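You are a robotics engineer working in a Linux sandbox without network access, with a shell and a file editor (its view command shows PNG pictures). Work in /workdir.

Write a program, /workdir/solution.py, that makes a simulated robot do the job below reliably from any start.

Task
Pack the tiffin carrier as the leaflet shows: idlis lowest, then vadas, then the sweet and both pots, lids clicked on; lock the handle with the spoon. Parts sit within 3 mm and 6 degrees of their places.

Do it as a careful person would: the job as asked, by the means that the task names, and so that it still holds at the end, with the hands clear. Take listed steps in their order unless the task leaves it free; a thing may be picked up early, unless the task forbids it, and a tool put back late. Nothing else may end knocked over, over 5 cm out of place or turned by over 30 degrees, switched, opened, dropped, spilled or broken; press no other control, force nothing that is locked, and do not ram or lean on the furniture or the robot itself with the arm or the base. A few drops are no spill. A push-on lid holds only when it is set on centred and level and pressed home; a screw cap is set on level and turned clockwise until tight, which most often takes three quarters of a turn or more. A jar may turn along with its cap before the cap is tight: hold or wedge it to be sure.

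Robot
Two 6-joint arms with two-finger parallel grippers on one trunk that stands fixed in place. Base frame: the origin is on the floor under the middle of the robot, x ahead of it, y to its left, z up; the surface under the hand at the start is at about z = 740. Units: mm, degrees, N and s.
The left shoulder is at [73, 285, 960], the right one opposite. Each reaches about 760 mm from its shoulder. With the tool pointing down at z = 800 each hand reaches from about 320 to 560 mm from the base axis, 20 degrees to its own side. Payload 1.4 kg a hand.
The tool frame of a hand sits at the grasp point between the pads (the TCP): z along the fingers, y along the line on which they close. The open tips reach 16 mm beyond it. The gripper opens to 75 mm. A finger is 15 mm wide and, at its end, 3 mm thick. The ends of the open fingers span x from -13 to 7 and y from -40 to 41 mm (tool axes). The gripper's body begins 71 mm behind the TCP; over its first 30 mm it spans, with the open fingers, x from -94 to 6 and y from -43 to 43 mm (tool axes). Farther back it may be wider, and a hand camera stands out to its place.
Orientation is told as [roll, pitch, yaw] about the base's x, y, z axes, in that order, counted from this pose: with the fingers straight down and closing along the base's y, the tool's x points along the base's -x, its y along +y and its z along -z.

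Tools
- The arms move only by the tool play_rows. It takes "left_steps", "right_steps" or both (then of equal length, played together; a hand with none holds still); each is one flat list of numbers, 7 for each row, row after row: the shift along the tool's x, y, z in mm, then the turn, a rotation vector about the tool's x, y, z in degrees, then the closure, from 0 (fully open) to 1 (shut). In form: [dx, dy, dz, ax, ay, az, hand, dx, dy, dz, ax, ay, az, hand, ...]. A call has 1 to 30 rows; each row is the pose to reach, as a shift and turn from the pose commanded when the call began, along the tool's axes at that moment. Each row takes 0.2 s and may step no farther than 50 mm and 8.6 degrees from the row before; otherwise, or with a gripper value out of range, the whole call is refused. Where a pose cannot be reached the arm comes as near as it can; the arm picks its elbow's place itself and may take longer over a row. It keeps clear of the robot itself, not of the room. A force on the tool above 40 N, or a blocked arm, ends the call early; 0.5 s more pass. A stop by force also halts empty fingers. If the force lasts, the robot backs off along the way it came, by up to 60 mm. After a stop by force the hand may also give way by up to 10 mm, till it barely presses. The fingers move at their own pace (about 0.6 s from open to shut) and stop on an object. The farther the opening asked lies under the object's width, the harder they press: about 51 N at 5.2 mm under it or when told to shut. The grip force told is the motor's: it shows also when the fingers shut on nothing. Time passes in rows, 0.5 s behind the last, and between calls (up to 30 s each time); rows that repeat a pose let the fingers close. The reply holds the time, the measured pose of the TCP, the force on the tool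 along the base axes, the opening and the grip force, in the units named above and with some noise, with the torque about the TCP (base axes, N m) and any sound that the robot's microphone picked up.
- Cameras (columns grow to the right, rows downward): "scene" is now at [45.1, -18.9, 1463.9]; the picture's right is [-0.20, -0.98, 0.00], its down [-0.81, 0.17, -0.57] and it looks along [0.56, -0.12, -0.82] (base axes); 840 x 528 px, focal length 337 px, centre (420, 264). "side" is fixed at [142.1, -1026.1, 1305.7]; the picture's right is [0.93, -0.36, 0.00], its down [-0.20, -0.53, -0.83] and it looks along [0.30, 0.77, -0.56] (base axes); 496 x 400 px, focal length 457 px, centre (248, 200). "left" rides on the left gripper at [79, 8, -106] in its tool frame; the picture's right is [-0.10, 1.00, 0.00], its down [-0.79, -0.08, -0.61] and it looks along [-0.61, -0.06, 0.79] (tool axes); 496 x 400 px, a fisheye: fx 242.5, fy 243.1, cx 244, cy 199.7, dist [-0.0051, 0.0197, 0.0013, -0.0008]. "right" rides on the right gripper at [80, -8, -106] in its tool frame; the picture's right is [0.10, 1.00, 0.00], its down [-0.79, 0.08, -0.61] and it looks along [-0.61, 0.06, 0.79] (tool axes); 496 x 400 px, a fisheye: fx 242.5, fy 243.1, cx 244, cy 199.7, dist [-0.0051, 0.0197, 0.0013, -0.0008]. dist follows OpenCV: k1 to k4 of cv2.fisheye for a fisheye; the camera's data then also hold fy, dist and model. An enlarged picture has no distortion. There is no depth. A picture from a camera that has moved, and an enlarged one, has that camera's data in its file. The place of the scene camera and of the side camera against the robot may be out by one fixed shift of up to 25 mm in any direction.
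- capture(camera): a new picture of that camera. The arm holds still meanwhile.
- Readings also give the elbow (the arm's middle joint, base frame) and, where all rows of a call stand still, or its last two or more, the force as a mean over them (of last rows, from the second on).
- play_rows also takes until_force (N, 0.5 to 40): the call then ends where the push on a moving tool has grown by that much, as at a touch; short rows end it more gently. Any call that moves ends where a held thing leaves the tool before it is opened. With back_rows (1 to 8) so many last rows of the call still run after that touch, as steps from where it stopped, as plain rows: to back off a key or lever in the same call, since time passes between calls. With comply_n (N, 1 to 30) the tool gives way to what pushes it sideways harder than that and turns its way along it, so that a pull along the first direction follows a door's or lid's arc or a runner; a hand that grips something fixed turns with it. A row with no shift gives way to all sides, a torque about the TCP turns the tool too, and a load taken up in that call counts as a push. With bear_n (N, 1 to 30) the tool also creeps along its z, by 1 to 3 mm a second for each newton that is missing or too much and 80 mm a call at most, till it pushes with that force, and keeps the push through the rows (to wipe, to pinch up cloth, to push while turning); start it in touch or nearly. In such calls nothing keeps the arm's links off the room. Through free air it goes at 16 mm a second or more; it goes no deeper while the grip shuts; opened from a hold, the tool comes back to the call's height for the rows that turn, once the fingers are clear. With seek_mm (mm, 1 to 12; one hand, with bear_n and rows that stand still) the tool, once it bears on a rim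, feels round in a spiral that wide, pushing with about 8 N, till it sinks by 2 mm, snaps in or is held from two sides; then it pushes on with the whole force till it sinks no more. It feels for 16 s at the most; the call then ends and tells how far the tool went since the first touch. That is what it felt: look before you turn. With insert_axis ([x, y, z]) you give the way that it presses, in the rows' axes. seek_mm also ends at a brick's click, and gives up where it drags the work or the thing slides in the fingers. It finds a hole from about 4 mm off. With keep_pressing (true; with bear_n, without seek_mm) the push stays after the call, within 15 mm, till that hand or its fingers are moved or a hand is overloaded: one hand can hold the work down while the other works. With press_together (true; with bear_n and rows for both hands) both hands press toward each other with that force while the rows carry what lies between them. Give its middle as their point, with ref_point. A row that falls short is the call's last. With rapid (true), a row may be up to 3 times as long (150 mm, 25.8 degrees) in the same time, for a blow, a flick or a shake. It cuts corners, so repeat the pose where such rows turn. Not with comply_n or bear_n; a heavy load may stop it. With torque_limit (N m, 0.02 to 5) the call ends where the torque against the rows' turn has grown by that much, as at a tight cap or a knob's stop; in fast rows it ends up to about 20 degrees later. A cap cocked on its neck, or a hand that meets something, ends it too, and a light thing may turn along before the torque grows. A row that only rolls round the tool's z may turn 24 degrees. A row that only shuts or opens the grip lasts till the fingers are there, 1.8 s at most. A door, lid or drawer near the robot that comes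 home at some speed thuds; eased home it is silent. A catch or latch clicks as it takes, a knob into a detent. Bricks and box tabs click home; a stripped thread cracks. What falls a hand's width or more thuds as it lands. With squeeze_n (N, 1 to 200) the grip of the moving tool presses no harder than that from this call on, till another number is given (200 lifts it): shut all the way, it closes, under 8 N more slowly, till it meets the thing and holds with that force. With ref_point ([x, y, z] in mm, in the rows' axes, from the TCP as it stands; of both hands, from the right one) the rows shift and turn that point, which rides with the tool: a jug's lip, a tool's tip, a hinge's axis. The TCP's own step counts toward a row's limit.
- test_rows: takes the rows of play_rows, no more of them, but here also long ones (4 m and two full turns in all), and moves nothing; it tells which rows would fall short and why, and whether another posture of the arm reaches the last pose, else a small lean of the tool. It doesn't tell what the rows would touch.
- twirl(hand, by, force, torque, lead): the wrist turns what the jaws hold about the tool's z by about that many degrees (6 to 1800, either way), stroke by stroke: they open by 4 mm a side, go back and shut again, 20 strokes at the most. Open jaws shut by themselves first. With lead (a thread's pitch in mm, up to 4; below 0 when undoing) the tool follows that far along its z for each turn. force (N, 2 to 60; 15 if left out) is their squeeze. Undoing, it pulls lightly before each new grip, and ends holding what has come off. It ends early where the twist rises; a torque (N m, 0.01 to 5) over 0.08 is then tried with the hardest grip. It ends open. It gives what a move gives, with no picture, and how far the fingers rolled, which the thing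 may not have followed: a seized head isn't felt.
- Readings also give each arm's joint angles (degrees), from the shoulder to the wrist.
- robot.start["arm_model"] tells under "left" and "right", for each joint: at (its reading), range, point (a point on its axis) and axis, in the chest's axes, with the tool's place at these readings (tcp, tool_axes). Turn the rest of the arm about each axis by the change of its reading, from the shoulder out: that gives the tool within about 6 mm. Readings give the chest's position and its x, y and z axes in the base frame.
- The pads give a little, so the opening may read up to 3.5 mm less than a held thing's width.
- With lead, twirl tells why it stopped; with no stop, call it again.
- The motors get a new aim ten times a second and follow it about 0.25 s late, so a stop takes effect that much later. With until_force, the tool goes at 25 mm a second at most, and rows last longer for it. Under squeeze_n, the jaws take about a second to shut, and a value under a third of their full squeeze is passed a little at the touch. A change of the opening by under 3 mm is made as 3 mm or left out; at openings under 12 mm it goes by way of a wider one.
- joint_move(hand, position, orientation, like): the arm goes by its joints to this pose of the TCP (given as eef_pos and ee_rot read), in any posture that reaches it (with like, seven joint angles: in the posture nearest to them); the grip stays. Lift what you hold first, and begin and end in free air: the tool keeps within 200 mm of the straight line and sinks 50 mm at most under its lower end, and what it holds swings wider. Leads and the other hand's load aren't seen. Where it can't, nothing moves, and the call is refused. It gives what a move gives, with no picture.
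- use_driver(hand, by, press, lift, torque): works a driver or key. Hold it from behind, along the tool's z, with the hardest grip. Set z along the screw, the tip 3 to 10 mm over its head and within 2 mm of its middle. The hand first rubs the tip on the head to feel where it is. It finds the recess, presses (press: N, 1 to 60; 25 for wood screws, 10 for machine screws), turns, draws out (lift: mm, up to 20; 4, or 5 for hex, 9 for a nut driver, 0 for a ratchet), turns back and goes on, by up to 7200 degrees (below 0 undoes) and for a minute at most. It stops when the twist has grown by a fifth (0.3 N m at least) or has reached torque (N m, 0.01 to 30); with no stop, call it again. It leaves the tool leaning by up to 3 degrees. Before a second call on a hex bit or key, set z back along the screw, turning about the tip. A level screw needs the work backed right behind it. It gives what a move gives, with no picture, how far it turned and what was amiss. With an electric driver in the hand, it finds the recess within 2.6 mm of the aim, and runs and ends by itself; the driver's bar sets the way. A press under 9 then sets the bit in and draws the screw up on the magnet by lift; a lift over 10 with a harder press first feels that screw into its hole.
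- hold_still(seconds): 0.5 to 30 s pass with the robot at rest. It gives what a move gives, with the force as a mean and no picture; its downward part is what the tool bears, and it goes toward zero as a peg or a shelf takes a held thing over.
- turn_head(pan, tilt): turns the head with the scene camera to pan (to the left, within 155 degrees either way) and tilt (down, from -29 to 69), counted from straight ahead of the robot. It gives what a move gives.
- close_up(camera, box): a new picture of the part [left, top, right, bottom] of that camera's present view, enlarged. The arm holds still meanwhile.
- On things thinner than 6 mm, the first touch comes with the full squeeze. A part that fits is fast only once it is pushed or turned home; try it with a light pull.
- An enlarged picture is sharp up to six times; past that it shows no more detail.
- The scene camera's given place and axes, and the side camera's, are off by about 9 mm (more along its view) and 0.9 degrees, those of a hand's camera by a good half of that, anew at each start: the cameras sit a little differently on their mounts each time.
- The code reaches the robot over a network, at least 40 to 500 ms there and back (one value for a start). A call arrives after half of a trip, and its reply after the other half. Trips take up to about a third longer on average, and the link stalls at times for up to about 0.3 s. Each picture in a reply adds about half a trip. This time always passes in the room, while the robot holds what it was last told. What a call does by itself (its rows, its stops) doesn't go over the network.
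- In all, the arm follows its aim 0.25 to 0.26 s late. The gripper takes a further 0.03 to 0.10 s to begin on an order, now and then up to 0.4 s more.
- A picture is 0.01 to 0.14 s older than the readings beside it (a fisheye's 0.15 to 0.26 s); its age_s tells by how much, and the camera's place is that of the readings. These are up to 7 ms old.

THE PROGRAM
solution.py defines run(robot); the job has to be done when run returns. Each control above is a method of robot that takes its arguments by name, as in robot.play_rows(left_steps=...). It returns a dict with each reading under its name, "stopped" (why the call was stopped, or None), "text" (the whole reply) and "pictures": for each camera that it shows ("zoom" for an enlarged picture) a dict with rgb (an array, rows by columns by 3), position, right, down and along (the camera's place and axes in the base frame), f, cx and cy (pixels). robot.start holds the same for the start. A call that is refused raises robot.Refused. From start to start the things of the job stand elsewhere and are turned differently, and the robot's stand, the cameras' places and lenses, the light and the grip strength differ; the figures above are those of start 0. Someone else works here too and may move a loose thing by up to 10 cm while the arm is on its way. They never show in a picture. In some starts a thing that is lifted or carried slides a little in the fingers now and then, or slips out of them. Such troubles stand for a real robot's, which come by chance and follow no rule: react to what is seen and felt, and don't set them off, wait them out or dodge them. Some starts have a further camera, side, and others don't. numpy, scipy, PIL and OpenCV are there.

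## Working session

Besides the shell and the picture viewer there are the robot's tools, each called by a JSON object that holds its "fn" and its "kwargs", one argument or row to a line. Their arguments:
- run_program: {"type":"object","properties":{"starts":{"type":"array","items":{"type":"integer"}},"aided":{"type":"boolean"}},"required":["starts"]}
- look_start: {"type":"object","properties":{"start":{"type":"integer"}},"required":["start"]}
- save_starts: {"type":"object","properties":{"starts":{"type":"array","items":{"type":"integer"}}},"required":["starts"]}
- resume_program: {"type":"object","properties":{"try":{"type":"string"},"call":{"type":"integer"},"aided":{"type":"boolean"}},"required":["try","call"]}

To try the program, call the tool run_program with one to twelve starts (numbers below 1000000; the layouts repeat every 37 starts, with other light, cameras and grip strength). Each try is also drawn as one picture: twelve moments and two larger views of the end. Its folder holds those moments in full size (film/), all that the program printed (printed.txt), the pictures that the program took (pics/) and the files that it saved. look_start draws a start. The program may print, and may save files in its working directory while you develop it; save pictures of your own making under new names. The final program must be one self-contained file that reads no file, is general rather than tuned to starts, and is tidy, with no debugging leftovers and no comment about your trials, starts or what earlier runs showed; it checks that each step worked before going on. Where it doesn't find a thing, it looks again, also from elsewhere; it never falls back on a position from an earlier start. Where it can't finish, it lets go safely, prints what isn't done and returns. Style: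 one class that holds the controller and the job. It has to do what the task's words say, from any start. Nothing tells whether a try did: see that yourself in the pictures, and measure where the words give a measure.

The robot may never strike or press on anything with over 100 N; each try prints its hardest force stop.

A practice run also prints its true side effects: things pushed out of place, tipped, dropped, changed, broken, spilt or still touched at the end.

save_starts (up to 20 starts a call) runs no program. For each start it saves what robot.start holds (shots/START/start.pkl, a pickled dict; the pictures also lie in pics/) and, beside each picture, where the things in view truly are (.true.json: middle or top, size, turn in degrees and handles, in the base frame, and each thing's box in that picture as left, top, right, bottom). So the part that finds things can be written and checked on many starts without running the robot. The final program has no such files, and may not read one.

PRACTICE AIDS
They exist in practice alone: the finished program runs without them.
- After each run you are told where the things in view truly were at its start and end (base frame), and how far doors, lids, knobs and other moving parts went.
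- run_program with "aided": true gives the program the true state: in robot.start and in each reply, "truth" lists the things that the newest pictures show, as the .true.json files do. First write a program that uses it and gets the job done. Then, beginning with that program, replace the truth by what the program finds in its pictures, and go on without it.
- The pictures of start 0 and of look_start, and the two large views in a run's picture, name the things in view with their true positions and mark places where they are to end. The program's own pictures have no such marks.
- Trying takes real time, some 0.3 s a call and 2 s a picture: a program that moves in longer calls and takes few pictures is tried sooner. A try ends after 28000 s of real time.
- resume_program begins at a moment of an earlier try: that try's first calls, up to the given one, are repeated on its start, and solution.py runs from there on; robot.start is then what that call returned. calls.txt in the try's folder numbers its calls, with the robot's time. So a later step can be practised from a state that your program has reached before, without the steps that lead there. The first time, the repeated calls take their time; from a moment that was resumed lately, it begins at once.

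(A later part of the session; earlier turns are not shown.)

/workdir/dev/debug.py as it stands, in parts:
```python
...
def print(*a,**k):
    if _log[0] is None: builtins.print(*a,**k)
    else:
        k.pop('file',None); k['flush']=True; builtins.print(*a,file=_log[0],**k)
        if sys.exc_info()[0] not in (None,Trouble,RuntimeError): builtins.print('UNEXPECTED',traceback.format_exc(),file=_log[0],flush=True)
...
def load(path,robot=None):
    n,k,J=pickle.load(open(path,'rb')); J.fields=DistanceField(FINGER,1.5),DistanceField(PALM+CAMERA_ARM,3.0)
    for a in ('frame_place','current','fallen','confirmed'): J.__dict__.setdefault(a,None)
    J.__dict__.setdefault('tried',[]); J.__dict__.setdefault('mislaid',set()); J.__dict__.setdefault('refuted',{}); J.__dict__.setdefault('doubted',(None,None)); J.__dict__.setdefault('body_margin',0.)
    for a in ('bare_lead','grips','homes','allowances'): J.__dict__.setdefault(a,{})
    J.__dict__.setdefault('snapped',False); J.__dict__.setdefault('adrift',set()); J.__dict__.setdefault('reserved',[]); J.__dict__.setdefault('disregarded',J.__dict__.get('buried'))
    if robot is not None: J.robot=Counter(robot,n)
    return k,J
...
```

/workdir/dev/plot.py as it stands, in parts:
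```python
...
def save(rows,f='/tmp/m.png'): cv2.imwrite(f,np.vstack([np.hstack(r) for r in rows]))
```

View /tmp/m.png

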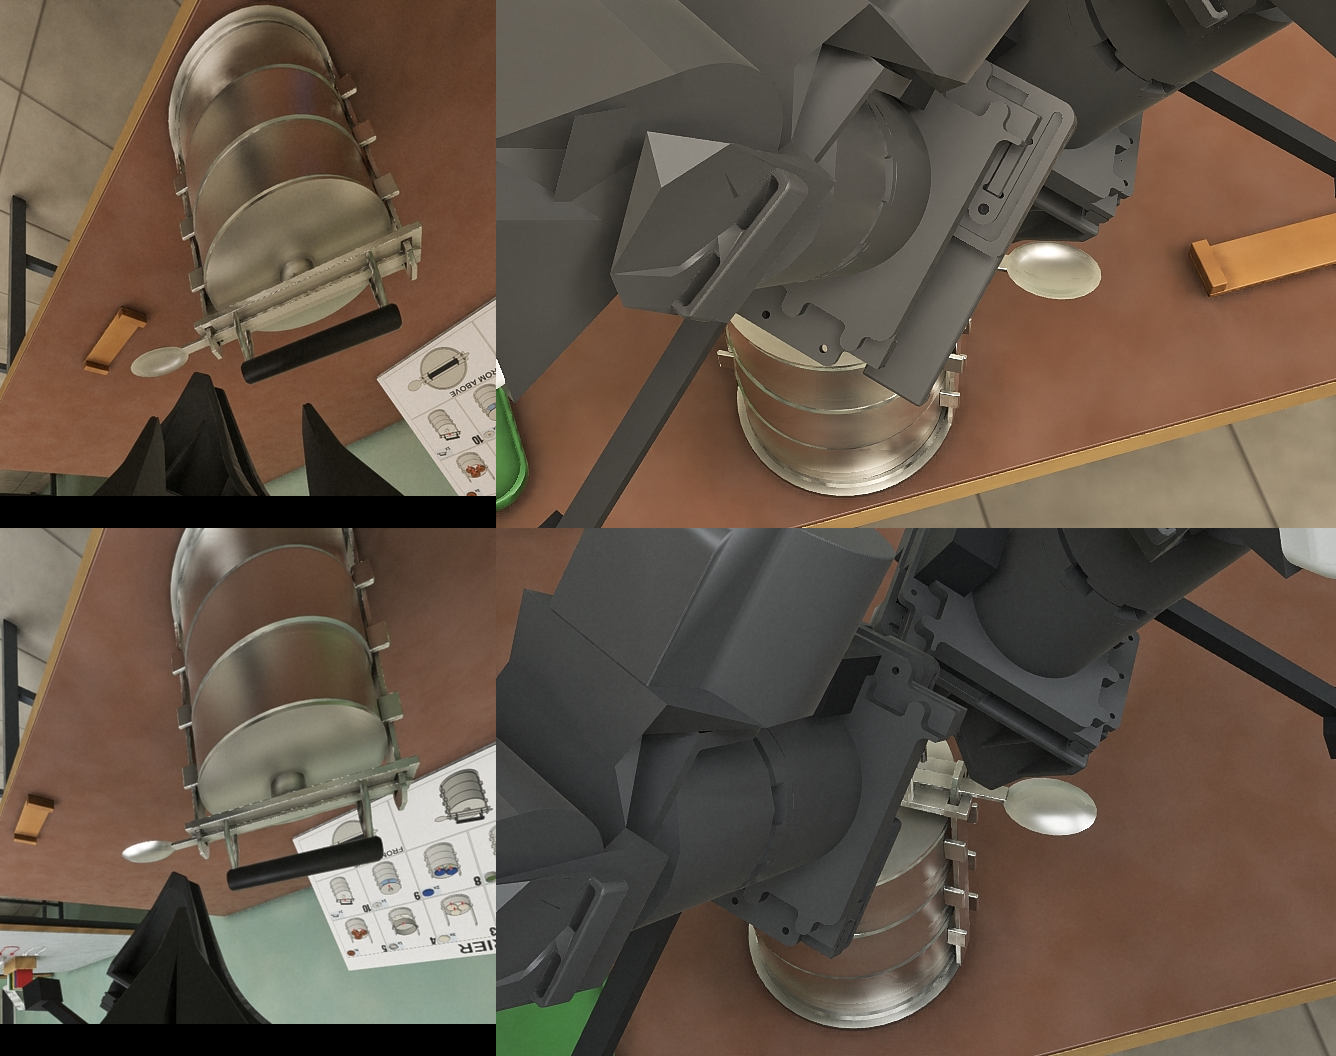

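```bash
cd /workdir && cat src/g_control.py
```

```text
# ---------------------------------------------------------------- the robot and its job

class Trouble(Exception):
    """A step did not work."""


def raised(T, height):
    return shifted(T, height * UP)


def strayed(A, B):
    """How far two poses are apart, in millimetres or degrees."""
    way = to_vector(inverse(A) @ B)
    return max(np.linalg.norm(way[:3]), np.linalg.norm(way[3:]))


def turns_of(shape):
    """The turns after which a shape looks the same."""
    return [pose(yaw=yaw) for yaw in np.arange(0, 360, shape.period or 10)]


class TiffinPacker:
    PARKED = {"left": [70, 255, 50, 0, 16, 0], "right": [-85, 255, 50, 0, 16, 0]}
    HEAD_POSES = ((-15, 55), (-38, 58), (8, 58))
    FREE, ROOMY, LIGHT, TRIES = 1e3, 19.0, 9.0, 5

    def __init__(self, robot):
        self.robot, self.world, self.things, self.disregarded = robot, Estimate(), [], set()
        self.arms, self.cameras, self.lenses, self.mounts, self.command = {}, {}, {}, {}, {}
        self.held = dict.fromkeys(HANDS)
        self.closure = dict.fromkeys(HANDS, 0.0)
        self.lead, self.bare_lead, self.grips = dict.fromkeys(HANDS, np.zeros(6)), {}, {}
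        self.fields = DistanceField(FINGER, 1.5), DistanceField(PALM + CAMERA_ARM, 3.0)
        self.reply, self.view, self.tins, self.reserved = robot.start, None, [], []
        self.frame = self.frame_place = self.current = self.fallen = None
        self.snapped, self.adrift, self.tried, self.homes, self.allowances = False, set(), [], {}, {}
        self.body_margin, self.mislaid, self.refuted, self.doubted = 0.0, set(), {}, (None, None)
        for hand in HANDS:
            shoulder = self.world.add(Body(pose(SHOULDER[hand])), [10, 5, 5, 0.5, 0.8, 0.2])
            self.arms[hand] = self.world.add(Arm(shoulder), np.r_[Arm.OFFSET, Arm.PLAY])
            self.lenses[hand], self.command[hand] = robot.start["pictures"][hand], self.reading(hand)
            self.mounts[hand] = inverse(self.reading(hand)) @ camera_pose(self.lenses[hand])
            self.cameras[hand] = self.world.add(Body(self.mounts[hand], self.arms[hand]), [6, 6, 6, 0.45, 0.45, 0.45])
        self.cameras["scene"] = self.world.add(Body(np.eye(4)), np.ones(6))
        self.take_in(robot.start)

    # ------------------------------------------------------------ moving

    def reading(self, hand):
        R = Rotation.from_euler("xyz", self.reply[hand + "_ee_rot"], degrees=True).as_matrix()
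        return pose(self.reply[hand + "_eef_pos"], R @ TOOL_DOWN)

    def take_in(self, reply):
        self.reply = reply
        self.snapped |= "snap" in reply["text"]
        for hand, arm in self.arms.items():
            self.world.move_arm(arm, joints_for(shifted(self.reading(hand), -SHOULDER[hand])))
            arm.gap = reply[hand + "_finger_gap"]

    def joints(self, hand, T):
        """What the joints read when the tool truly is at T."""
        arm = self.arms[hand]
        return joints_for(inverse(arm.parent.pose) @ T) - arm.offsets

    def can_reach(self, hand, *poses):
        return all(joint_margin(self.joints(hand, T)) > -1.5 for T in poses)

    def well_within_reach(self, hand, T):
        return self.can_reach(hand, shifted(T, 15 * unit((T[:3, 3] - SHOULDER[hand]) * [1, 1, 0])))

    def eased(self, hand, T, overrun=0.0):
        """A pose as it is or, if the arm is too short for it, with the tool leant outward and at last drawn in."""
        for step in range(100):
            q = self.joints(hand, T)
            if q[2] > JOINT_LOW[2] - overrun and q[3] < JOINT_HIGH[3] + overrun:
                break
            leant = pose(T[:3, 3], turn(2, q[0]) @ turn(1, -0.2) @ turn(2, -q[0]) @ T[:3, :3])
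            T = leant if step < 35 or q[2] > JOINT_LOW[2] - overrun else shifted(T, -along(q[0]))
        return T

    def play(self, hand, path, shake=False, **options):
        """Moves the tool through true poses, a row for each; returns whether it ran to the end.

        A dying shake at the end frees the joints from their friction. What the tool is then still
        short by is sag, and the command leads by that from there on.
        """
        lead, aims, path = self.lead[hand], [self.command[hand]], [self.eased(hand, T) for T in path]
        led = [pose(T[:3, 3] + lead[:3], from_vector(lead)[:3, :3] @ T[:3, :3]) for T in path]
        joints = [self.joints(hand, self.eased(hand, T, OVERRUN - 1)) for T in led]
        for q in joints + (list(joints[-1] + SHAKE) if shake else []):
            aim, last = shifted(arm_chain(np.clip(q, JOINT_LOW - OVERRUN, JOINT_HIGH + OVERRUN))[0], SHOULDER[hand]), aims[-1]
            count = steps_between(last, aim, 45, 8)
            aims += [blend(last, aim, (i + 1) / count) for i in range(count)]
        if not self.send(hand, aims[1:], options):
            return False
        if shake:
            T, arm = path[-1], self.arms[hand]
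            short = np.r_[T[:3, 3] - arm.position, to_vector(T @ inverse(arm.pose))[3:]]
            self.lead[hand] = np.clip(lead + 0.6 * np.clip(short, -3, 3), -LEAD_LIMIT, LEAD_LIMIT)
        return True

    def send(self, hand, aims, options, alarms=0):
        """Plays commanded poses, as many in one call as it takes."""
        while aims:
            count = 30 if steps_between(self.command[hand], aims[:30][-1], self.FREE, 60) == 1 else 20
            rows = [np.r_[to_vector(inverse(self.command[hand]) @ aim), self.closure[hand]] for aim in aims[:count]]
            self.take_in(self.robot.play_rows(**{hand + "_steps": np.ravel(rows).tolist()}, **options))
            stopped = self.reply["stopped"] or self.reply.get(hand + " hand out of reach, approached as far as the arm can")
            if stopped and "robot's body" in stopped:
                self.body_margin += 6
            if not stopped:
                self.command[hand] = aims[len(rows) - 1]
            elif "row's line" in stopped:
                line = [blend(A, B, share) for A, B in pairwise([self.command[hand]] + aims[:count])
                        for share in np.linspace(0, 1, 12)]
                self.command[hand] = min(line, key=lambda T: np.linalg.norm(T[:3, 3] - self.reply[hand + "_eef_pos"]))
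            else:
                self.command[hand] = self.reading(hand)
            if stopped and "left the tool" in stopped:
                self.take_in(self.robot.hold_still(seconds=1))
            self.check_hold(hand)
            if stopped:
                self.adrift.add(hand)
                if "left the tool" not in stopped or alarms > 2:
                    return False
                nearest = np.argmin([strayed(self.command[hand], aim) for aim in aims[:count]])
                return self.send(hand, aims[nearest:], options, alarms + 1)
            aims = aims[count:]
        return True

    def anchor(self, hand):
        """After a stop the commanded pose is known only roughly; a joint move on the spot sets it outright."""
        here, reply = self.reading(hand), self.reply
        self.adrift.discard(hand)
        with suppress(self.robot.Refused):
            self.take_in(self.robot.joint_move(hand=hand, position=reply[hand + "_eef_pos"], orientation=reply[hand + "_ee_rot"],
                                               like=reply[hand + "_joint angles"]))
        self.note("anchor", to_vector(inverse(here) @ self.command[hand]), to_vector(inverse(here) @ self.reading(hand)))
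        self.command[hand] = here

    def check_hold(self, hand):
        thing = self.held[hand]
        if thing is not None and self.arms[hand].gap < thing.shape.least_gap:
            self.let_go(hand)
            self.fallen = hand, thing
            raise Trouble(f"the {thing.kind} slipped out of the fingers")

    def glide(self, hand, T, step=12.0, **options):
        """Moves in a straight line, by so many millimetres a row."""
        start = self.arms[hand].pose
        count = steps_between(start, T, step, 4)
        return self.play(hand, [blend(start, T, (i + 1) / count) for i in range(count)], **options)

    def miss(self, hand, T):
        """How far the tool is from a pose, in millimetres and degrees; height counts less."""
        arm = self.arms[hand]
        askew = to_vector(inverse(arm.pose) @ self.eased(hand, T))[3:]
        return np.linalg.norm(np.r_[(T[:3, 3] - arm.position) * [1, 1, 0.6], askew])

    def reach(self, hand, T, within=1.0, step=8.0, tries=3):
        """Goes straight to a pose and comes to rest there; returns how far off it is in the end."""
        lead = self.lead[hand]
        for _ in range(tries):
            if self.miss(hand, T) < within or not self.glide(hand, T, step, shake=True):
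                break
        if self.miss(hand, T) > max(within, 4):
            self.lead[hand] = lead
        return self.miss(hand, T)

    def feel(self, hand, T, step=5.0):
        """Goes straight to a pose, giving up at a firm touch; returns whether it got there."""
        for _ in range(3):
            miss = self.miss(hand, T)
            if miss < 4 or self.glide(hand, T, step, until_force=7):
                break
            if self.miss(hand, T) > miss - 2.5:
                return False
        return self.reach(hand, T, 2.5, tries=4) < 4.5

    def set_gap(self, hand, gap, squeeze_n=200):
        """Works the fingers while the arm's command stays as it is."""
        self.closure[hand] = float(np.clip(1 - gap / FULL_GAP, 0, 1))
        self.send(hand, [self.command[hand]] * 2, {"squeeze_n": squeeze_n})

    def let_go(self, hand):
        thing, self.held[hand] = self.held[hand], None
        if thing is not None:
            self.world.attach(thing, None)
            self.lead[hand] = self.bare_lead[hand]

    # ------------------------------------------------------------ keeping clear

    def links(self, hand, q):
        """Balls that cover the forearm and the wrist: their middles and radii."""
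        arm = self.arms[hand]
        _, (_, _, elbow, pitch, wrist, _), axes = arm_chain(q + arm.offsets)
        middles = np.vstack([np.linspace(elbow, pitch, 7), wrist, wrist + 65 * axes[4]])
        return moved(arm.parent.pose, middles), np.array([50] * 7 + [42, 45])

    def things_skin(self, without=(), near=None):
        """Points on the things that stand about."""
        points = np.vstack([np.zeros((0, 3))] + [
            moved(thing.pose, thing.shape.skin) for thing in self.things if thing not in without
            and thing not in self.held.values() and thing not in self.disregarded])
        return points if near is None else points[np.linalg.norm((points - near)[:, :2], axis=1) < 330]

    def obstacles(self, hand):
        """Points on all that the hand must not touch, the other arm and its load included."""
        other = HANDS[hand == "left"]
        middles, radii = self.links(other, self.arms[other].read)
        load = self.held[other]
        return np.vstack([self.things_skin(), (middles[:, None] + radii[:, None, None] * BALL).reshape(-1, 3),
                          moved(self.arms[other].pose, GRIPPER_SKIN)] + ([moved(load.pose, load.shape.skin)] if load else []))

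    def clearance(self, hand, T, gap, points, own=None, floor=-np.inf, slack=None):
        """The least room round the arm in mm, with nearness to a joint's stop and to the trunk counted in.

        own are points that only the fingers may touch. Stops early once the room is under floor.
        With slack, stops and trunk count only where they are reached, give or take that.
        """
        q = self.joints(hand, T)
        corners = moved(T, gripper_corners(gap))
        heights = corners[:, 2] - TABLE
        beside = np.c_[corners[:, 0], np.abs(corners[:, 1]), corners[:, 2]][:, None] - BODY
        leeway = min(3 * (joint_margin(q) - 1), beside.max(2).min() - self.body_margin)
        room = min(leeway if slack is None else 10 * (leeway + slack), 30 * heights[:48].min(), heights[48:].min() - 2)
        if room <= max(floor, 0):
            return room
        local = moved(inverse(T), points)
        room = min(room, self.fields[0].nearest(np.c_[local[:, 0], np.abs(local[:, 1]) - gap / 2, local[:, 2]]))
        if room <= floor:
            return room
        if own is not None:
            points, local = np.vstack([points, own]), np.vstack([local, moved(inverse(T), own)])
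        middles, radii = self.links(hand, q)
        tall = points[points[:, 2] > (middles[:, 2] - radii).min() - 30][::2]
        return min(room, self.fields[1].nearest(local) - 1,
                   (cdist(middles, tall).min(1, initial=self.FREE) - radii).min())

    def room_along(self, hand, poses, gap, points, own=None, floor=-np.inf):
        room = np.inf
        for T in poses:
            room = min(room, self.clearance(hand, T, gap, points, own, floor))
            if room <= floor:
                break
        return room

    def room_for(self, hand):
        """A function that tells the room round a hand and its load at a pose."""
        arm, load, points = self.arms[hand], self.held[hand], self.obstacles(hand)
        tree, slack = cKDTree(points), 4 + max(0, -3 * (joint_margin(arm.read) - 1))

        def room(T):
            free = self.clearance(hand, T, arm.gap, points, slack=slack)
            if load is None or free < 0:
                return free
            skin = moved(T @ load.local, load.shape.skin[::1 + len(load.shape.skin) // 200])
            return min(free, tree.query(skin, distance_upper_bound=40)[0].min() - 1, skin[:, 2].min() - TABLE)
        return room

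    def way_out(self, hand, T, room):
        """The best straight way from a pose to one with room round it, as poses 10 mm apart."""
        level, first, options = np.array([1, 1, 0]), room(T), []
        backward = unit(T[:3, 0] * level), unit((SHOULDER[hand] - T[:3, 3]) * level)
        for way in [UP] + [unit(UP + share * back) for share in (0.35, 0.9, 2.5) for back in backward]:
            path, rooms = [T], [first]
            while len(path) < 22 and min(first, 0) - 1 < rooms[-1] < self.ROOMY:
                path.append(shifted(T, 10 * len(path) * way))
                rooms.append(room(path[-1]))
            count = np.argmax(rooms) + 1
            least = min(rooms[1:count] or [first])
            options.append((min(least, first, 12) + 0.4 * min(max(rooms), self.ROOMY) - 0.03 * count, path[:count]))
            if rooms[-1] >= self.ROOMY and least > min(first, 12) - 1:
                break
        return max(options, key=lambda option: option[0])[1]

    def route(self, hand, ends, is_clear):
        """A short clear way between two poses, as poses about 20 mm or 5 degrees apart; None if there is none.

        It leads over poses above the ends, and over more and more that are drawn round the straight way.
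        """
        shoulder, random = self.arms[hand].parent.position, np.random.default_rng(0)
        nodes = start, end = [to_polar(shifted(T, -shoulder)) for T in ends]
        place = lambda v: shifted(from_polar(v), shoulder)

        def leg(i, j):
            a, b = nodes[i], nodes[j]
            count = max(steps_between(from_polar(a), from_polar(b), 20, 5), int(np.abs(b - a)[[0, 3]].max() / 5))
            return [place(v) for v in np.linspace(a, b, count + 1)[1:]]

        @cache
        def is_open(i, j):
            poses = leg(i, j)
            return all(is_clear(T) for T in poses[1::3] + poses[::3] + poses[2::3])

        blocked = []
        for spread in (0, 0.5, 1, 1.5):
            trials = np.array([np.r_[v[:2], v[2] + rise, v[3:]] for v in (start, end) for rise in (40, 80, 130, 190)])
            if spread:
                trials = start + np.outer(random.uniform(-0.4, 1.4, 90).clip(0, 1), end - start)
                trials += spread * random.normal(size=trials.shape) * [12, 70, 40, 15, 10, 8]
                trials[:, 2] += random.uniform(0, 1, len(trials)) * np.maximum(70 - trials[:, 2], 0)
            nodes = nodes + [v for v in trials if is_clear(place(v))]
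            lengths = cdist(*[np.array(nodes) * [6, 1, 1, 3, 3, 3]] * 2) ** (1 + spread / 3) + 30
            for _ in range(120):
                lengths[tuple(np.array(blocked, int).reshape(-1, 2).T)] = np.inf
                total, onward = dijkstra(np.maximum(lengths, lengths.T), indices=1, return_predecessors=True)
                if np.isinf(total[0]):
                    break
                legs = [(0, onward[0])]
                while legs[-1][1] != 1:
                    legs.append((legs[-1][1], onward[legs[-1][1]]))
                shut = next((pair for pair in legs if not is_open(*pair)), None)
                if shut is None:
                    return [T for pair in legs for T in leg(*pair)]
                blocked.append(shut)
        return None

    def travel(self, hand, goal, enter=True):
        """Goes to a pose by a way that keeps the hand and its load clear of everything.

        Tight places are left and entered slowly and in a straight line; without enter it stops before that.
        """
        arm, load, room, goal = self.arms[hand], self.held[hand], self.room_for(hand), self.eased(hand, goal)
        out, into = self.way_out(hand, arm.pose, room), self.way_out(hand, goal, room)[::-1]

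        def lowest(T):
            return min(T[2, 3] - 15, np.inf if load is None else (T @ load.local)[2, 3]) - TABLE

        def is_clear(share, T):
            away = np.linalg.norm(ends[:, :3] - T[:3, 3], axis=1)
            return (lowest(T) > share * min(62, (ends[:, 4] - 3 + 0.4 * away).min())
                    and room(T) > share * min(22, (0.7 * ends[:, 3] + 0.1 * away).min()))

        ends = np.array([np.r_[T[:3, 3], room(T), lowest(T)] for T in (out[-1], into[0])])
        for share in (1, 0.6, 0.3):
            middle = self.route(hand, (out[-1], into[0]), partial(is_clear, share))
            if middle is not None:
                break
        else:
            raise Trouble(f"no clear way for the {hand} arm")
        if hand in self.adrift:
            self.play(hand, out[1:] + out[-1:], shake=True)
            self.anchor(hand)
            out = out[-1:]
        path = out[1:] + [blend(out[-1], middle[0], 0.4)] + middle[:-1] + [blend(([out[-1]] + middle)[-2], into[0], 0.6)]
        if not self.play(hand, path + into[:1] + (into if enter else into[:1])):
            raise Trouble(f"the {hand} arm was stopped on its way")

    def park(self, hand):
        parked = shifted(from_polar(self.PARKED[hand]), SHOULDER[hand])
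        if self.miss(hand, parked) > 45:
            self.travel(hand, parked)

    def make_way(self, hand):
        """Takes the other arm out of this one's room."""
        self.park(HANDS[hand == "left"])
```

```bash
cd /workdir && sed -n 700,800p runs/041_start22/calls.txt | awk '{printf "%s %s %s; ", $1,$2,$4}'; python - <<'E'
import glob,os,json
import numpy as np
fs=sorted(glob.glob('runs/041_start22/pics/*.json'),key=lambda f:int(os.path.basename(f).split('_')[0]))
print()
last=None
for f in fs:
    n=int(os.path.basename(f).split('_')[0])
    if n<745: continue
    d=json.load(open(f))
    p=np.round(d['position']).tolist()
    if p!=last: print(os.path.basename(f),p,np.round(d['along'],2).tolist())
    last=p
print(d.keys())
E
```

```text
700 1658.3 play_rows; 701 1658.6 close_up; 702 1661.3 play_rows; 703 1664.0 play_rows; 704 1666.4 play_rows; 705 1668.8 play_rows; 706 1669.1 close_up; 707 1672.7 play_rows; 708 1675.1 play_rows; 709 1677.5 play_rows; 710 1679.7 play_rows; 711 1681.1 play_rows; 712 1684.0 play_rows; 713 1689.5 play_rows; 714 1689.8 close_up; 715 1700.2 play_rows; 716 1702.4 play_rows; 717 1704.0 play_rows; 718 1709.0 play_rows; 719 1713.1 play_rows; 720 1713.4 close_up; 721 1716.5 play_rows; 722 1716.8 close_up; 723 1720.0 play_rows; 724 1722.5 play_rows; 725 1724.6 play_rows; 726 1724.9 close_up; 727 1730.3 play_rows; 728 1731.9 play_rows; 729 1732.2 close_up; 730 1735.0 play_rows; 731 1735.3 close_up; 732 1738.1 play_rows; 733 1740.6 play_rows; 734 1743.0 play_rows; 735 1743.3 close_up; 736 1746.4 play_rows; 737 1749.5 play_rows; 738 1751.9 play_rows; 739 1754.3 play_rows; 740 1756.6 play_rows; 741 1757.9 play_rows; 742 1760.7 play_rows; 743 1765.9 play_rows; 744 1766.2 close_up; 745 1770.7 play_rows; 746 1776.2 play_rows; 747 1778.0 play_rows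; 748 1778.3 close_up; 749 1781.4 play_rows; 750 1781.7 close_up; 751 1783.0 play_rows; 752 1784.8 play_rows; 753 1787.4 play_rows; 754 1788.5 joint_move; 755 1793.4 play_rows; 756 1797.8 play_rows; 757 1798.1 close_up; 758 1798.7 close_up; 759 1799.7 capture; 760 1801.7 close_up; 761 1802.3 close_up; 762 1802.9 close_up; 763 1804.6 close_up; 764 1805.1 close_up; 765 1805.9 close_up; 766 1806.6 close_up; 767 1807.2 close_up; 768 1808.0 close_up; 769 1808.6 close_up; 770 1809.2 close_up; 771 1814.6 play_rows; 772 1819.8 play_rows; 773 1824.6 play_rows; 774 1825.6 play_rows; 775 1825.9 close_up; 776 1827.3 play_rows; 777 1827.7 close_up; 778 1828.9 play_rows; 779 1830.1 play_rows; 780 1832.2 play_rows; 781 1835.5 play_rows; 782 1836.5 joint_move; 783 1841.4 play_rows; 784 1846.2 play_rows; 785 1848.0 play_rows; 786 1848.4 close_up; 787 1848.9 close_up; 788 1849.8 capture; 789 1851.7 close_up; 790 1852.3 close_up; 791 1852.8 close_up; 792 1854.4 close_up; 793 1855.0 close_up; 794 1855.7 close_up; 795 1856.4 close_up; 796 1857.1 close_up; 797 1857.7 close_up; 798 1858.2 close_up; 799 1858.8 close_up; 800 1862.5 close_up; 
747_zoom.json [347.0, -147.0, 1031.0] [0.58, 0.42, -0.7]
753_zoom.json [339.0, 128.0, 830.0] [0.79, -0.56, -0.23]
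756_zoom.json [338.0, 128.0, 810.0] [0.8, -0.56, -0.23]
760_zoom.json [336.0, 130.0, 817.0] [0.79, -0.56, -0.25]
764_zoom.json [340.0, -17.0, 951.0] [0.74, -0.63, -0.24]
769_zoom.json [339.0, -18.0, 912.0] [0.74, -0.63, -0.23]
777_zoom.json [358.0, -22.0, 1062.0] [0.7, -0.09, -0.71]
783_zoom.json [441.0, -243.0, 835.0] [0.95, 0.25, -0.18]
785_zoom.json [440.0, -243.0, 818.0] [0.95, 0.26, -0.19]
789_zoom.json [436.0, -244.0, 825.0] [0.94, 0.26, -0.21]
792_zoom.json [422.0, -210.0, 997.0] [0.01, 0.98, -0.19]
794_zoom.json [422.0, -210.0, 960.0] [0.0, 0.98, -0.19]
798_zoom.json [422.0, -209.0, 921.0] [-0.0, 0.98, -0.18]
808_zoom.json [347.0, -148.0, 1032.0] [0.58, 0.42, -0.7]
812_zoom.json [233.0, -340.0, 904.0] [-0.09, 0.73, -0.68]
814_zoom.json [233.0, -339.0, 889.0] [-0.09, 0.73, -0.68]
821_zoom.json [42.0, 12.0, 1460.0] [0.52, 0.07, -0.85]
839_zoom.json [233.0, -340.0, 902.0] [-0.09, 0.74, -0.67]
841_zoom.json [233.0, -340.0, 894.0] [-0.09, 0.74, -0.67]
850_zoom.json [42.0, 12.0, 1460.0] [0.52, 0.07, -0.85]
dict_keys(['position', 'right', 'down', 'along', 'f', 'cx', 'cy', 'age_s'])
```

```bash
cd /workdir && sed -n 60,260p src/a_geometry.py; grep -rn "robot's body" runs/*/log.txt | cut -c1-260 | tail -20
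```

```text
def trued(T):
    """The pose without the rounding errors in its axes."""
    return from_vector(to_vector(T))


def twists(T):
    """Columns: what small shifts and turns along T's own axes are in the outer frame."""
    R, (x, y, z) = T[:3, :3], T[:3, 3]
    A = np.zeros((6, 6))
    A[:3, :3] = A[3:, 3:] = R
    A[:3, 3:] = np.array([[0, -z, y], [z, 0, -x], [-y, x, 0]]) @ R * DEG
    return A


def unit(v):
    v = np.asarray(v, float)
    return v / np.maximum(np.linalg.norm(v, axis=-1, keepdims=True), 1e-9)


def heading(v):
    return np.arctan2(v[1], v[0]) / DEG


def along(angle):
    return np.array([np.cos(angle * DEG), np.sin(angle * DEG), 0.0])


def wrap(angle, period=360.0):
    return (angle + period / 2) % period - period / 2


def lean(T):
    return np.arccos(np.clip(T[2, 2], -1, 1)) / DEG


# ---------------------------------------------------------------- an arm, counted from its shoulder

HANDS = ("left", "right")
SHOULDER = {"left": np.array([60.0, 300.0, 960.0]), "right": np.array([60.0, -300.0, 960.0])}
SHOULDER_OUT, UPPER_ARM, FOREARM, WRIST_LINK, FOREARM_BEND = 20.0, 264.0, 252.25, 74.0, 13.76
WRIST_TO_TCP = np.array([44.0, 0.0, 166.3])
TOOL_DOWN = np.diag([-1.0, 1.0, -1.0])
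FULL_GAP = 75.0
# Joints: swing, shoulder, elbow, wrist pitch, wrist side tilt, roll.
JOINT_LOW = np.array([-140.0, -88.0, FOREARM_BEND + 14.5, -80.0, -88.0, -118.0])
JOINT_HIGH = np.array([140.0, 118.0, 175.0, 80.0, 88.0, 118.0])
BODY = np.array([[165.0, 432, 870], [150, 395, 1010]])  # how far the robot's stand and trunk reach ahead, sideways and up
OVERRUN = 3.0  # how far a correction may go beyond that range
LEAD_LIMIT = np.array([5, 5, 8, 2, 2, 2])
SHAKE = np.outer([1, -0.8, 0.6, -0.45, 0.3, -0.15, 0], [0.4, 1.2, -0.8, 0.5, -0.5, 0.5])


def arm_chain(q):
    """The tool's pose, a point on each joint's axis, and the axes."""
    out, side = along(q[0]), along(q[0] + 90)
    rises = np.array([90 - q[1], 90 + FOREARM_BEND - q[1] - q[2], 90 - q[1] - q[2] - q[3]]) * DEG
    points = [0 * out, SHOULDER_OUT * out]
    for length, rise in zip((UPPER_ARM, FOREARM, WRIST_LINK), rises):
        points.append(points[-1] + length * (np.cos(rise) * out + np.sin(rise) * UP))
    link = turn(2, q[0]) @ turn(1, q[1] + q[2] + q[3] - 180)
    R = link @ turn(0, q[4]) @ TOOL_DOWN @ turn(2, q[5])
    return (pose(points[-1] + R @ WRIST_TO_TCP, R), np.array(points + points[-1:]),
            np.array([UP, side, side, side, link[:, 0], R[:, 2]]))


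def joints_for(T):
    """Joint angles for a tool pose; beyond reach the elbow's angle comes out below its range."""
    wrist = T[:3, 3] - T[:3, :3] @ WRIST_TO_TCP
    swing = heading(wrist)
    R = turn(2, -swing) @ T[:3, :3]
    tilt, side = np.arctan2(R[0, 2], -R[2, 2]) / DEG, np.arcsin(np.clip(R[1, 2], -1, 1)) / DEG
    roll = heading((turn(1, -tilt) @ turn(0, side) @ TOOL_DOWN).T @ R[:, 0])
    out = np.hypot(*wrist[:2]) - SHOULDER_OUT - WRIST_LINK * np.sin(tilt * DEG)
    up = wrist[2] + WRIST_LINK * np.cos(tilt * DEG)
    cosine = (out ** 2 + up ** 2 - UPPER_ARM ** 2 - FOREARM ** 2) / (2 * UPPER_ARM * FOREARM)
    bend = np.arccos(np.clip(cosine, -1, 1))
    shoulder = 90 - (np.arctan2(up, out) + np.arctan2(
        FOREARM * np.sin(bend), UPPER_ARM + FOREARM * np.cos(bend))) / DEG
    elbow = bend / DEG + FOREARM_BEND
    return np.array([swing, shoulder, elbow, 180 - tilt - shoulder - elbow, side, roll])


def joint_margin(q):
    return min((q - JOINT_LOW).min(), (JOINT_HIGH - q).min())


def aimed(yaw, tilt, side=0.0):
    """Tool axes: the fingers tilted from straight down toward the heading yaw, and sideways."""
    return turn(2, yaw) @ turn(1, -tilt) @ turn(0, side) @ TOOL_DOWN


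def to_polar(T):
    """A tool pose as azimuth, radius, height, yaw against the azimuth, tilt and side tilt."""
    R, azimuth = T[:3, :3] @ TOOL_DOWN, heading(T[:3, 3])
    return np.array([azimuth, np.hypot(*T[:2, 3]), T[2, 3], wrap(heading(R[:, 0]) - azimuth),
                     np.arcsin(R[2, 0]) / DEG, np.arctan2(R[2, 1], R[2, 2]) / DEG])


def from_polar(v):
    return pose(v[1] * along(v[0]) + v[2] * UP, aimed(v[0] + v[3], v[4], v[5]))


def steps_between(A, B, shift, angle):
    """How many steps of at most this shift and angle lead from one pose to another."""
    way = to_vector(inverse(A) @ B)
    return int(np.ceil(max(np.linalg.norm(way[:3]) / shift, np.linalg.norm(way[3:]) / angle, 1e-3)))


def blend(A, B, share):
    way = to_vector(inverse(A) @ B)
    return A @ from_vector(share * way)


# ---------------------------------------------------------------- cameras

def camera_pose(picture):
    return trued(pose(picture["position"], np.c_[picture["right"], picture["down"], picture["along"]]))


def project(lens, points):
    """Pixels of points given in the camera's axes."""
    p = np.atleast_2d(points)
    if lens.get("model") == "fisheye":
        radius = np.maximum(np.hypot(p[:, 0], p[:, 1]), 1e-9)
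        angle = np.arctan2(radius, p[:, 2])
        scale = angle * np.polyval(np.r_[lens["dist"][::-1], 1], angle ** 2) / radius
    else:
        scale = 1 / np.maximum(p[:, 2], 1e-3)
    return p[:, :2] * scale[:, None] * [lens["f"], lens.get("fy", lens["f"])] + [lens["cx"], lens["cy"]]


def sample(image, pixels):
    """Bilinear look-up at an (n, m, 2) array of pixel positions."""
    return cv2.remap(image, (pixels - 0.5).astype(np.float32), None, cv2.INTER_LINEAR,
                     borderMode=cv2.BORDER_REPLICATE)
```

```bash
cd /workdir && python - <<'E'
from PIL import Image
fs=['812_zoom','814_zoom','839_zoom','841_zoom']
ims=[Image.open(f'runs/041_start22/pics/{f}.png') for f in fs]
M=Image.new('RGB',(sum(i.width for i in ims),max(i.height for i in ims)))
x=0
for i in ims: M.paste(i,(x,0)); x+=i.width
M.save('/tmp/m.png')
E
ls dev; cat dev/go.py; cat dev/x_fall.py
```

```text
__pycache__
batch.py
build.py
cal0.py
core.py
core0.py
debug.py
dim.json
dim2.json
dumps.py
edit.py
exp009.py
fitfinger.py
fr1.py
fr2.py
fr3.py
fr4.py
fr5.py
fr6.py
fric.py
go.py
kin.py
kinfit.py
kinfit2.py
layout0.pkl
layout10.pkl
layout11.pkl
layout13.pkl
layout16.pkl
layout17.pkl
layout18.pkl
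layout3.pkl
layout5.pkl
layout7.pkl
layout8.pkl
layout9.pkl
leaf.py
leaflet.png
lg
mock.py
old_push.txt
ortho0.py
outl.py
over.py
plan.py
plot.py
poses.pkl
replay.py
see.py
shapes0.py
show.py
solids0.py
study.py
study2.py
study3.py
study4.py
study5.py
t_direct.py
t_direct2.py
t_fail.py
t_fric.py
t_fric2.py
t_grip.py
t_lad.py
t_match.py
t_plan.py
t_pot.py
t_push.py
t_reach.py
t_rec.py
t_spoon.py
t_tin.py
t_touch.py
t_trav.py
x1.py
x2.py
x3.py
x_drag.py
x_fall.py
x_pull.py
x_shut.py
x_topple.py
# usage: go.py [RUN K] [until=N] [extra=code file]
import sys,pickle,glob
a=[x for x in sys.argv[1:] if '=' not in x]; kw=dict(x.split('=') for x in sys.argv[1:] if '=' in x)
res=None
if a:
    d=sorted(glob.glob(f'/workdir/runs/{a[0]}*'))[0].split('/')[-1]; res=f'{d}/ck{a[1]}.pkl'
    import re
    for l in open(f'/workdir/runs/{d}/log.txt'):
        m=re.match(r'(STEP %s .*call|END call) (\d+)'%a[1],l)
        if m: print('resume',d,'call',m.group(2)); break
ex=open('/workdir/dev/'+kw['extra']).read() if 'extra' in kw else 'extra=None'
open('/workdir/solution.py','w').write(f"exec(open('/workdir/dev/debug.py').read())\n{ex}\ndef run(robot): debug_run(robot,{res!r},{kw.get('until',99)},extra,{kw.get('tries',5)},[{kw.get('nofood','')}],[{kw.get('foodonly','')}],[{kw.get('nopots','')}])\n")
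def extra(J):
    me=int(os.getcwd().split('start')[-1])
    def tr(name): print('   TRUTH',[(t['centre'],t['yaw'],t['tilt']) for t in J.robot.truth if t['name']==name])
    for kind,name in (('pot','chutney pot'),('laddoo','laddoo sweet')):
      try:
        h=min(J.loose(kind),key=lambda t:min(np.linalg.norm(t.position-SHOULDER[x]) for x in HANDS))
        ways=[w for w in J.ways_to_take(h,J.all_ways([h.shape.pinch.grip(t,0,0) for t in (38,44)])) if w.take_room>4]
        way=None
        for sp in J.spots(h)[:400]:
            for yaw in np.random.default_rng(me).permutation(np.arange(0,360,30)):
                place=sp@pose(yaw=yaw)@pose(25*UP,turn(1,68))
                for w in ways:
                    if J.room_along(w.hand,[raised(place@w.grip,r) for r in (0,40)],70,J.things_skin([h]))>7: way=w; break
                if way: break
            if way: break
        way.put_room=0
        if not J.take(h,way): continue
        hand=way.hand; arm=J.arms[hand]
        J.travel(hand,raised(J.tool_for(hand,place),30)); J.reach(hand,J.tool_for(hand,place))
        J.let_go(hand); J.set_gap(hand,72); J.glide(hand,shifted(arm.pose,-70*arm.pose[:3,2]))
        if me%2: J.HEAD_POSES=()
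        J.find_again(h); print('   FOUND toppled',h.shape.righting is not None,fmt(h.position),heading(h.pose[:,0])); tr(name)
        J.HEAD_POSES=TiffinPacker.HEAD_POSES
        for k in range(3):
            if h.shape.righting is None: break
            t0=time.time(); J.stand_up(h); print('   STOOD',h.shape.righting is None,fmt(h.position),heading(h.pose[:,0]),time.time()-t0); tr(name)
      except Exception: print(traceback.format_exc())
    J.HEAD_POSES=()
    for kind in ('idli','cap')[me%2:][:1]:
        t=J.loose(kind)[0]; p=t.position.copy(); J.world.rename(t,pose((20,10,0))); J.find_again(t); print('   HAND FOUND',kind,t.position-p)
```

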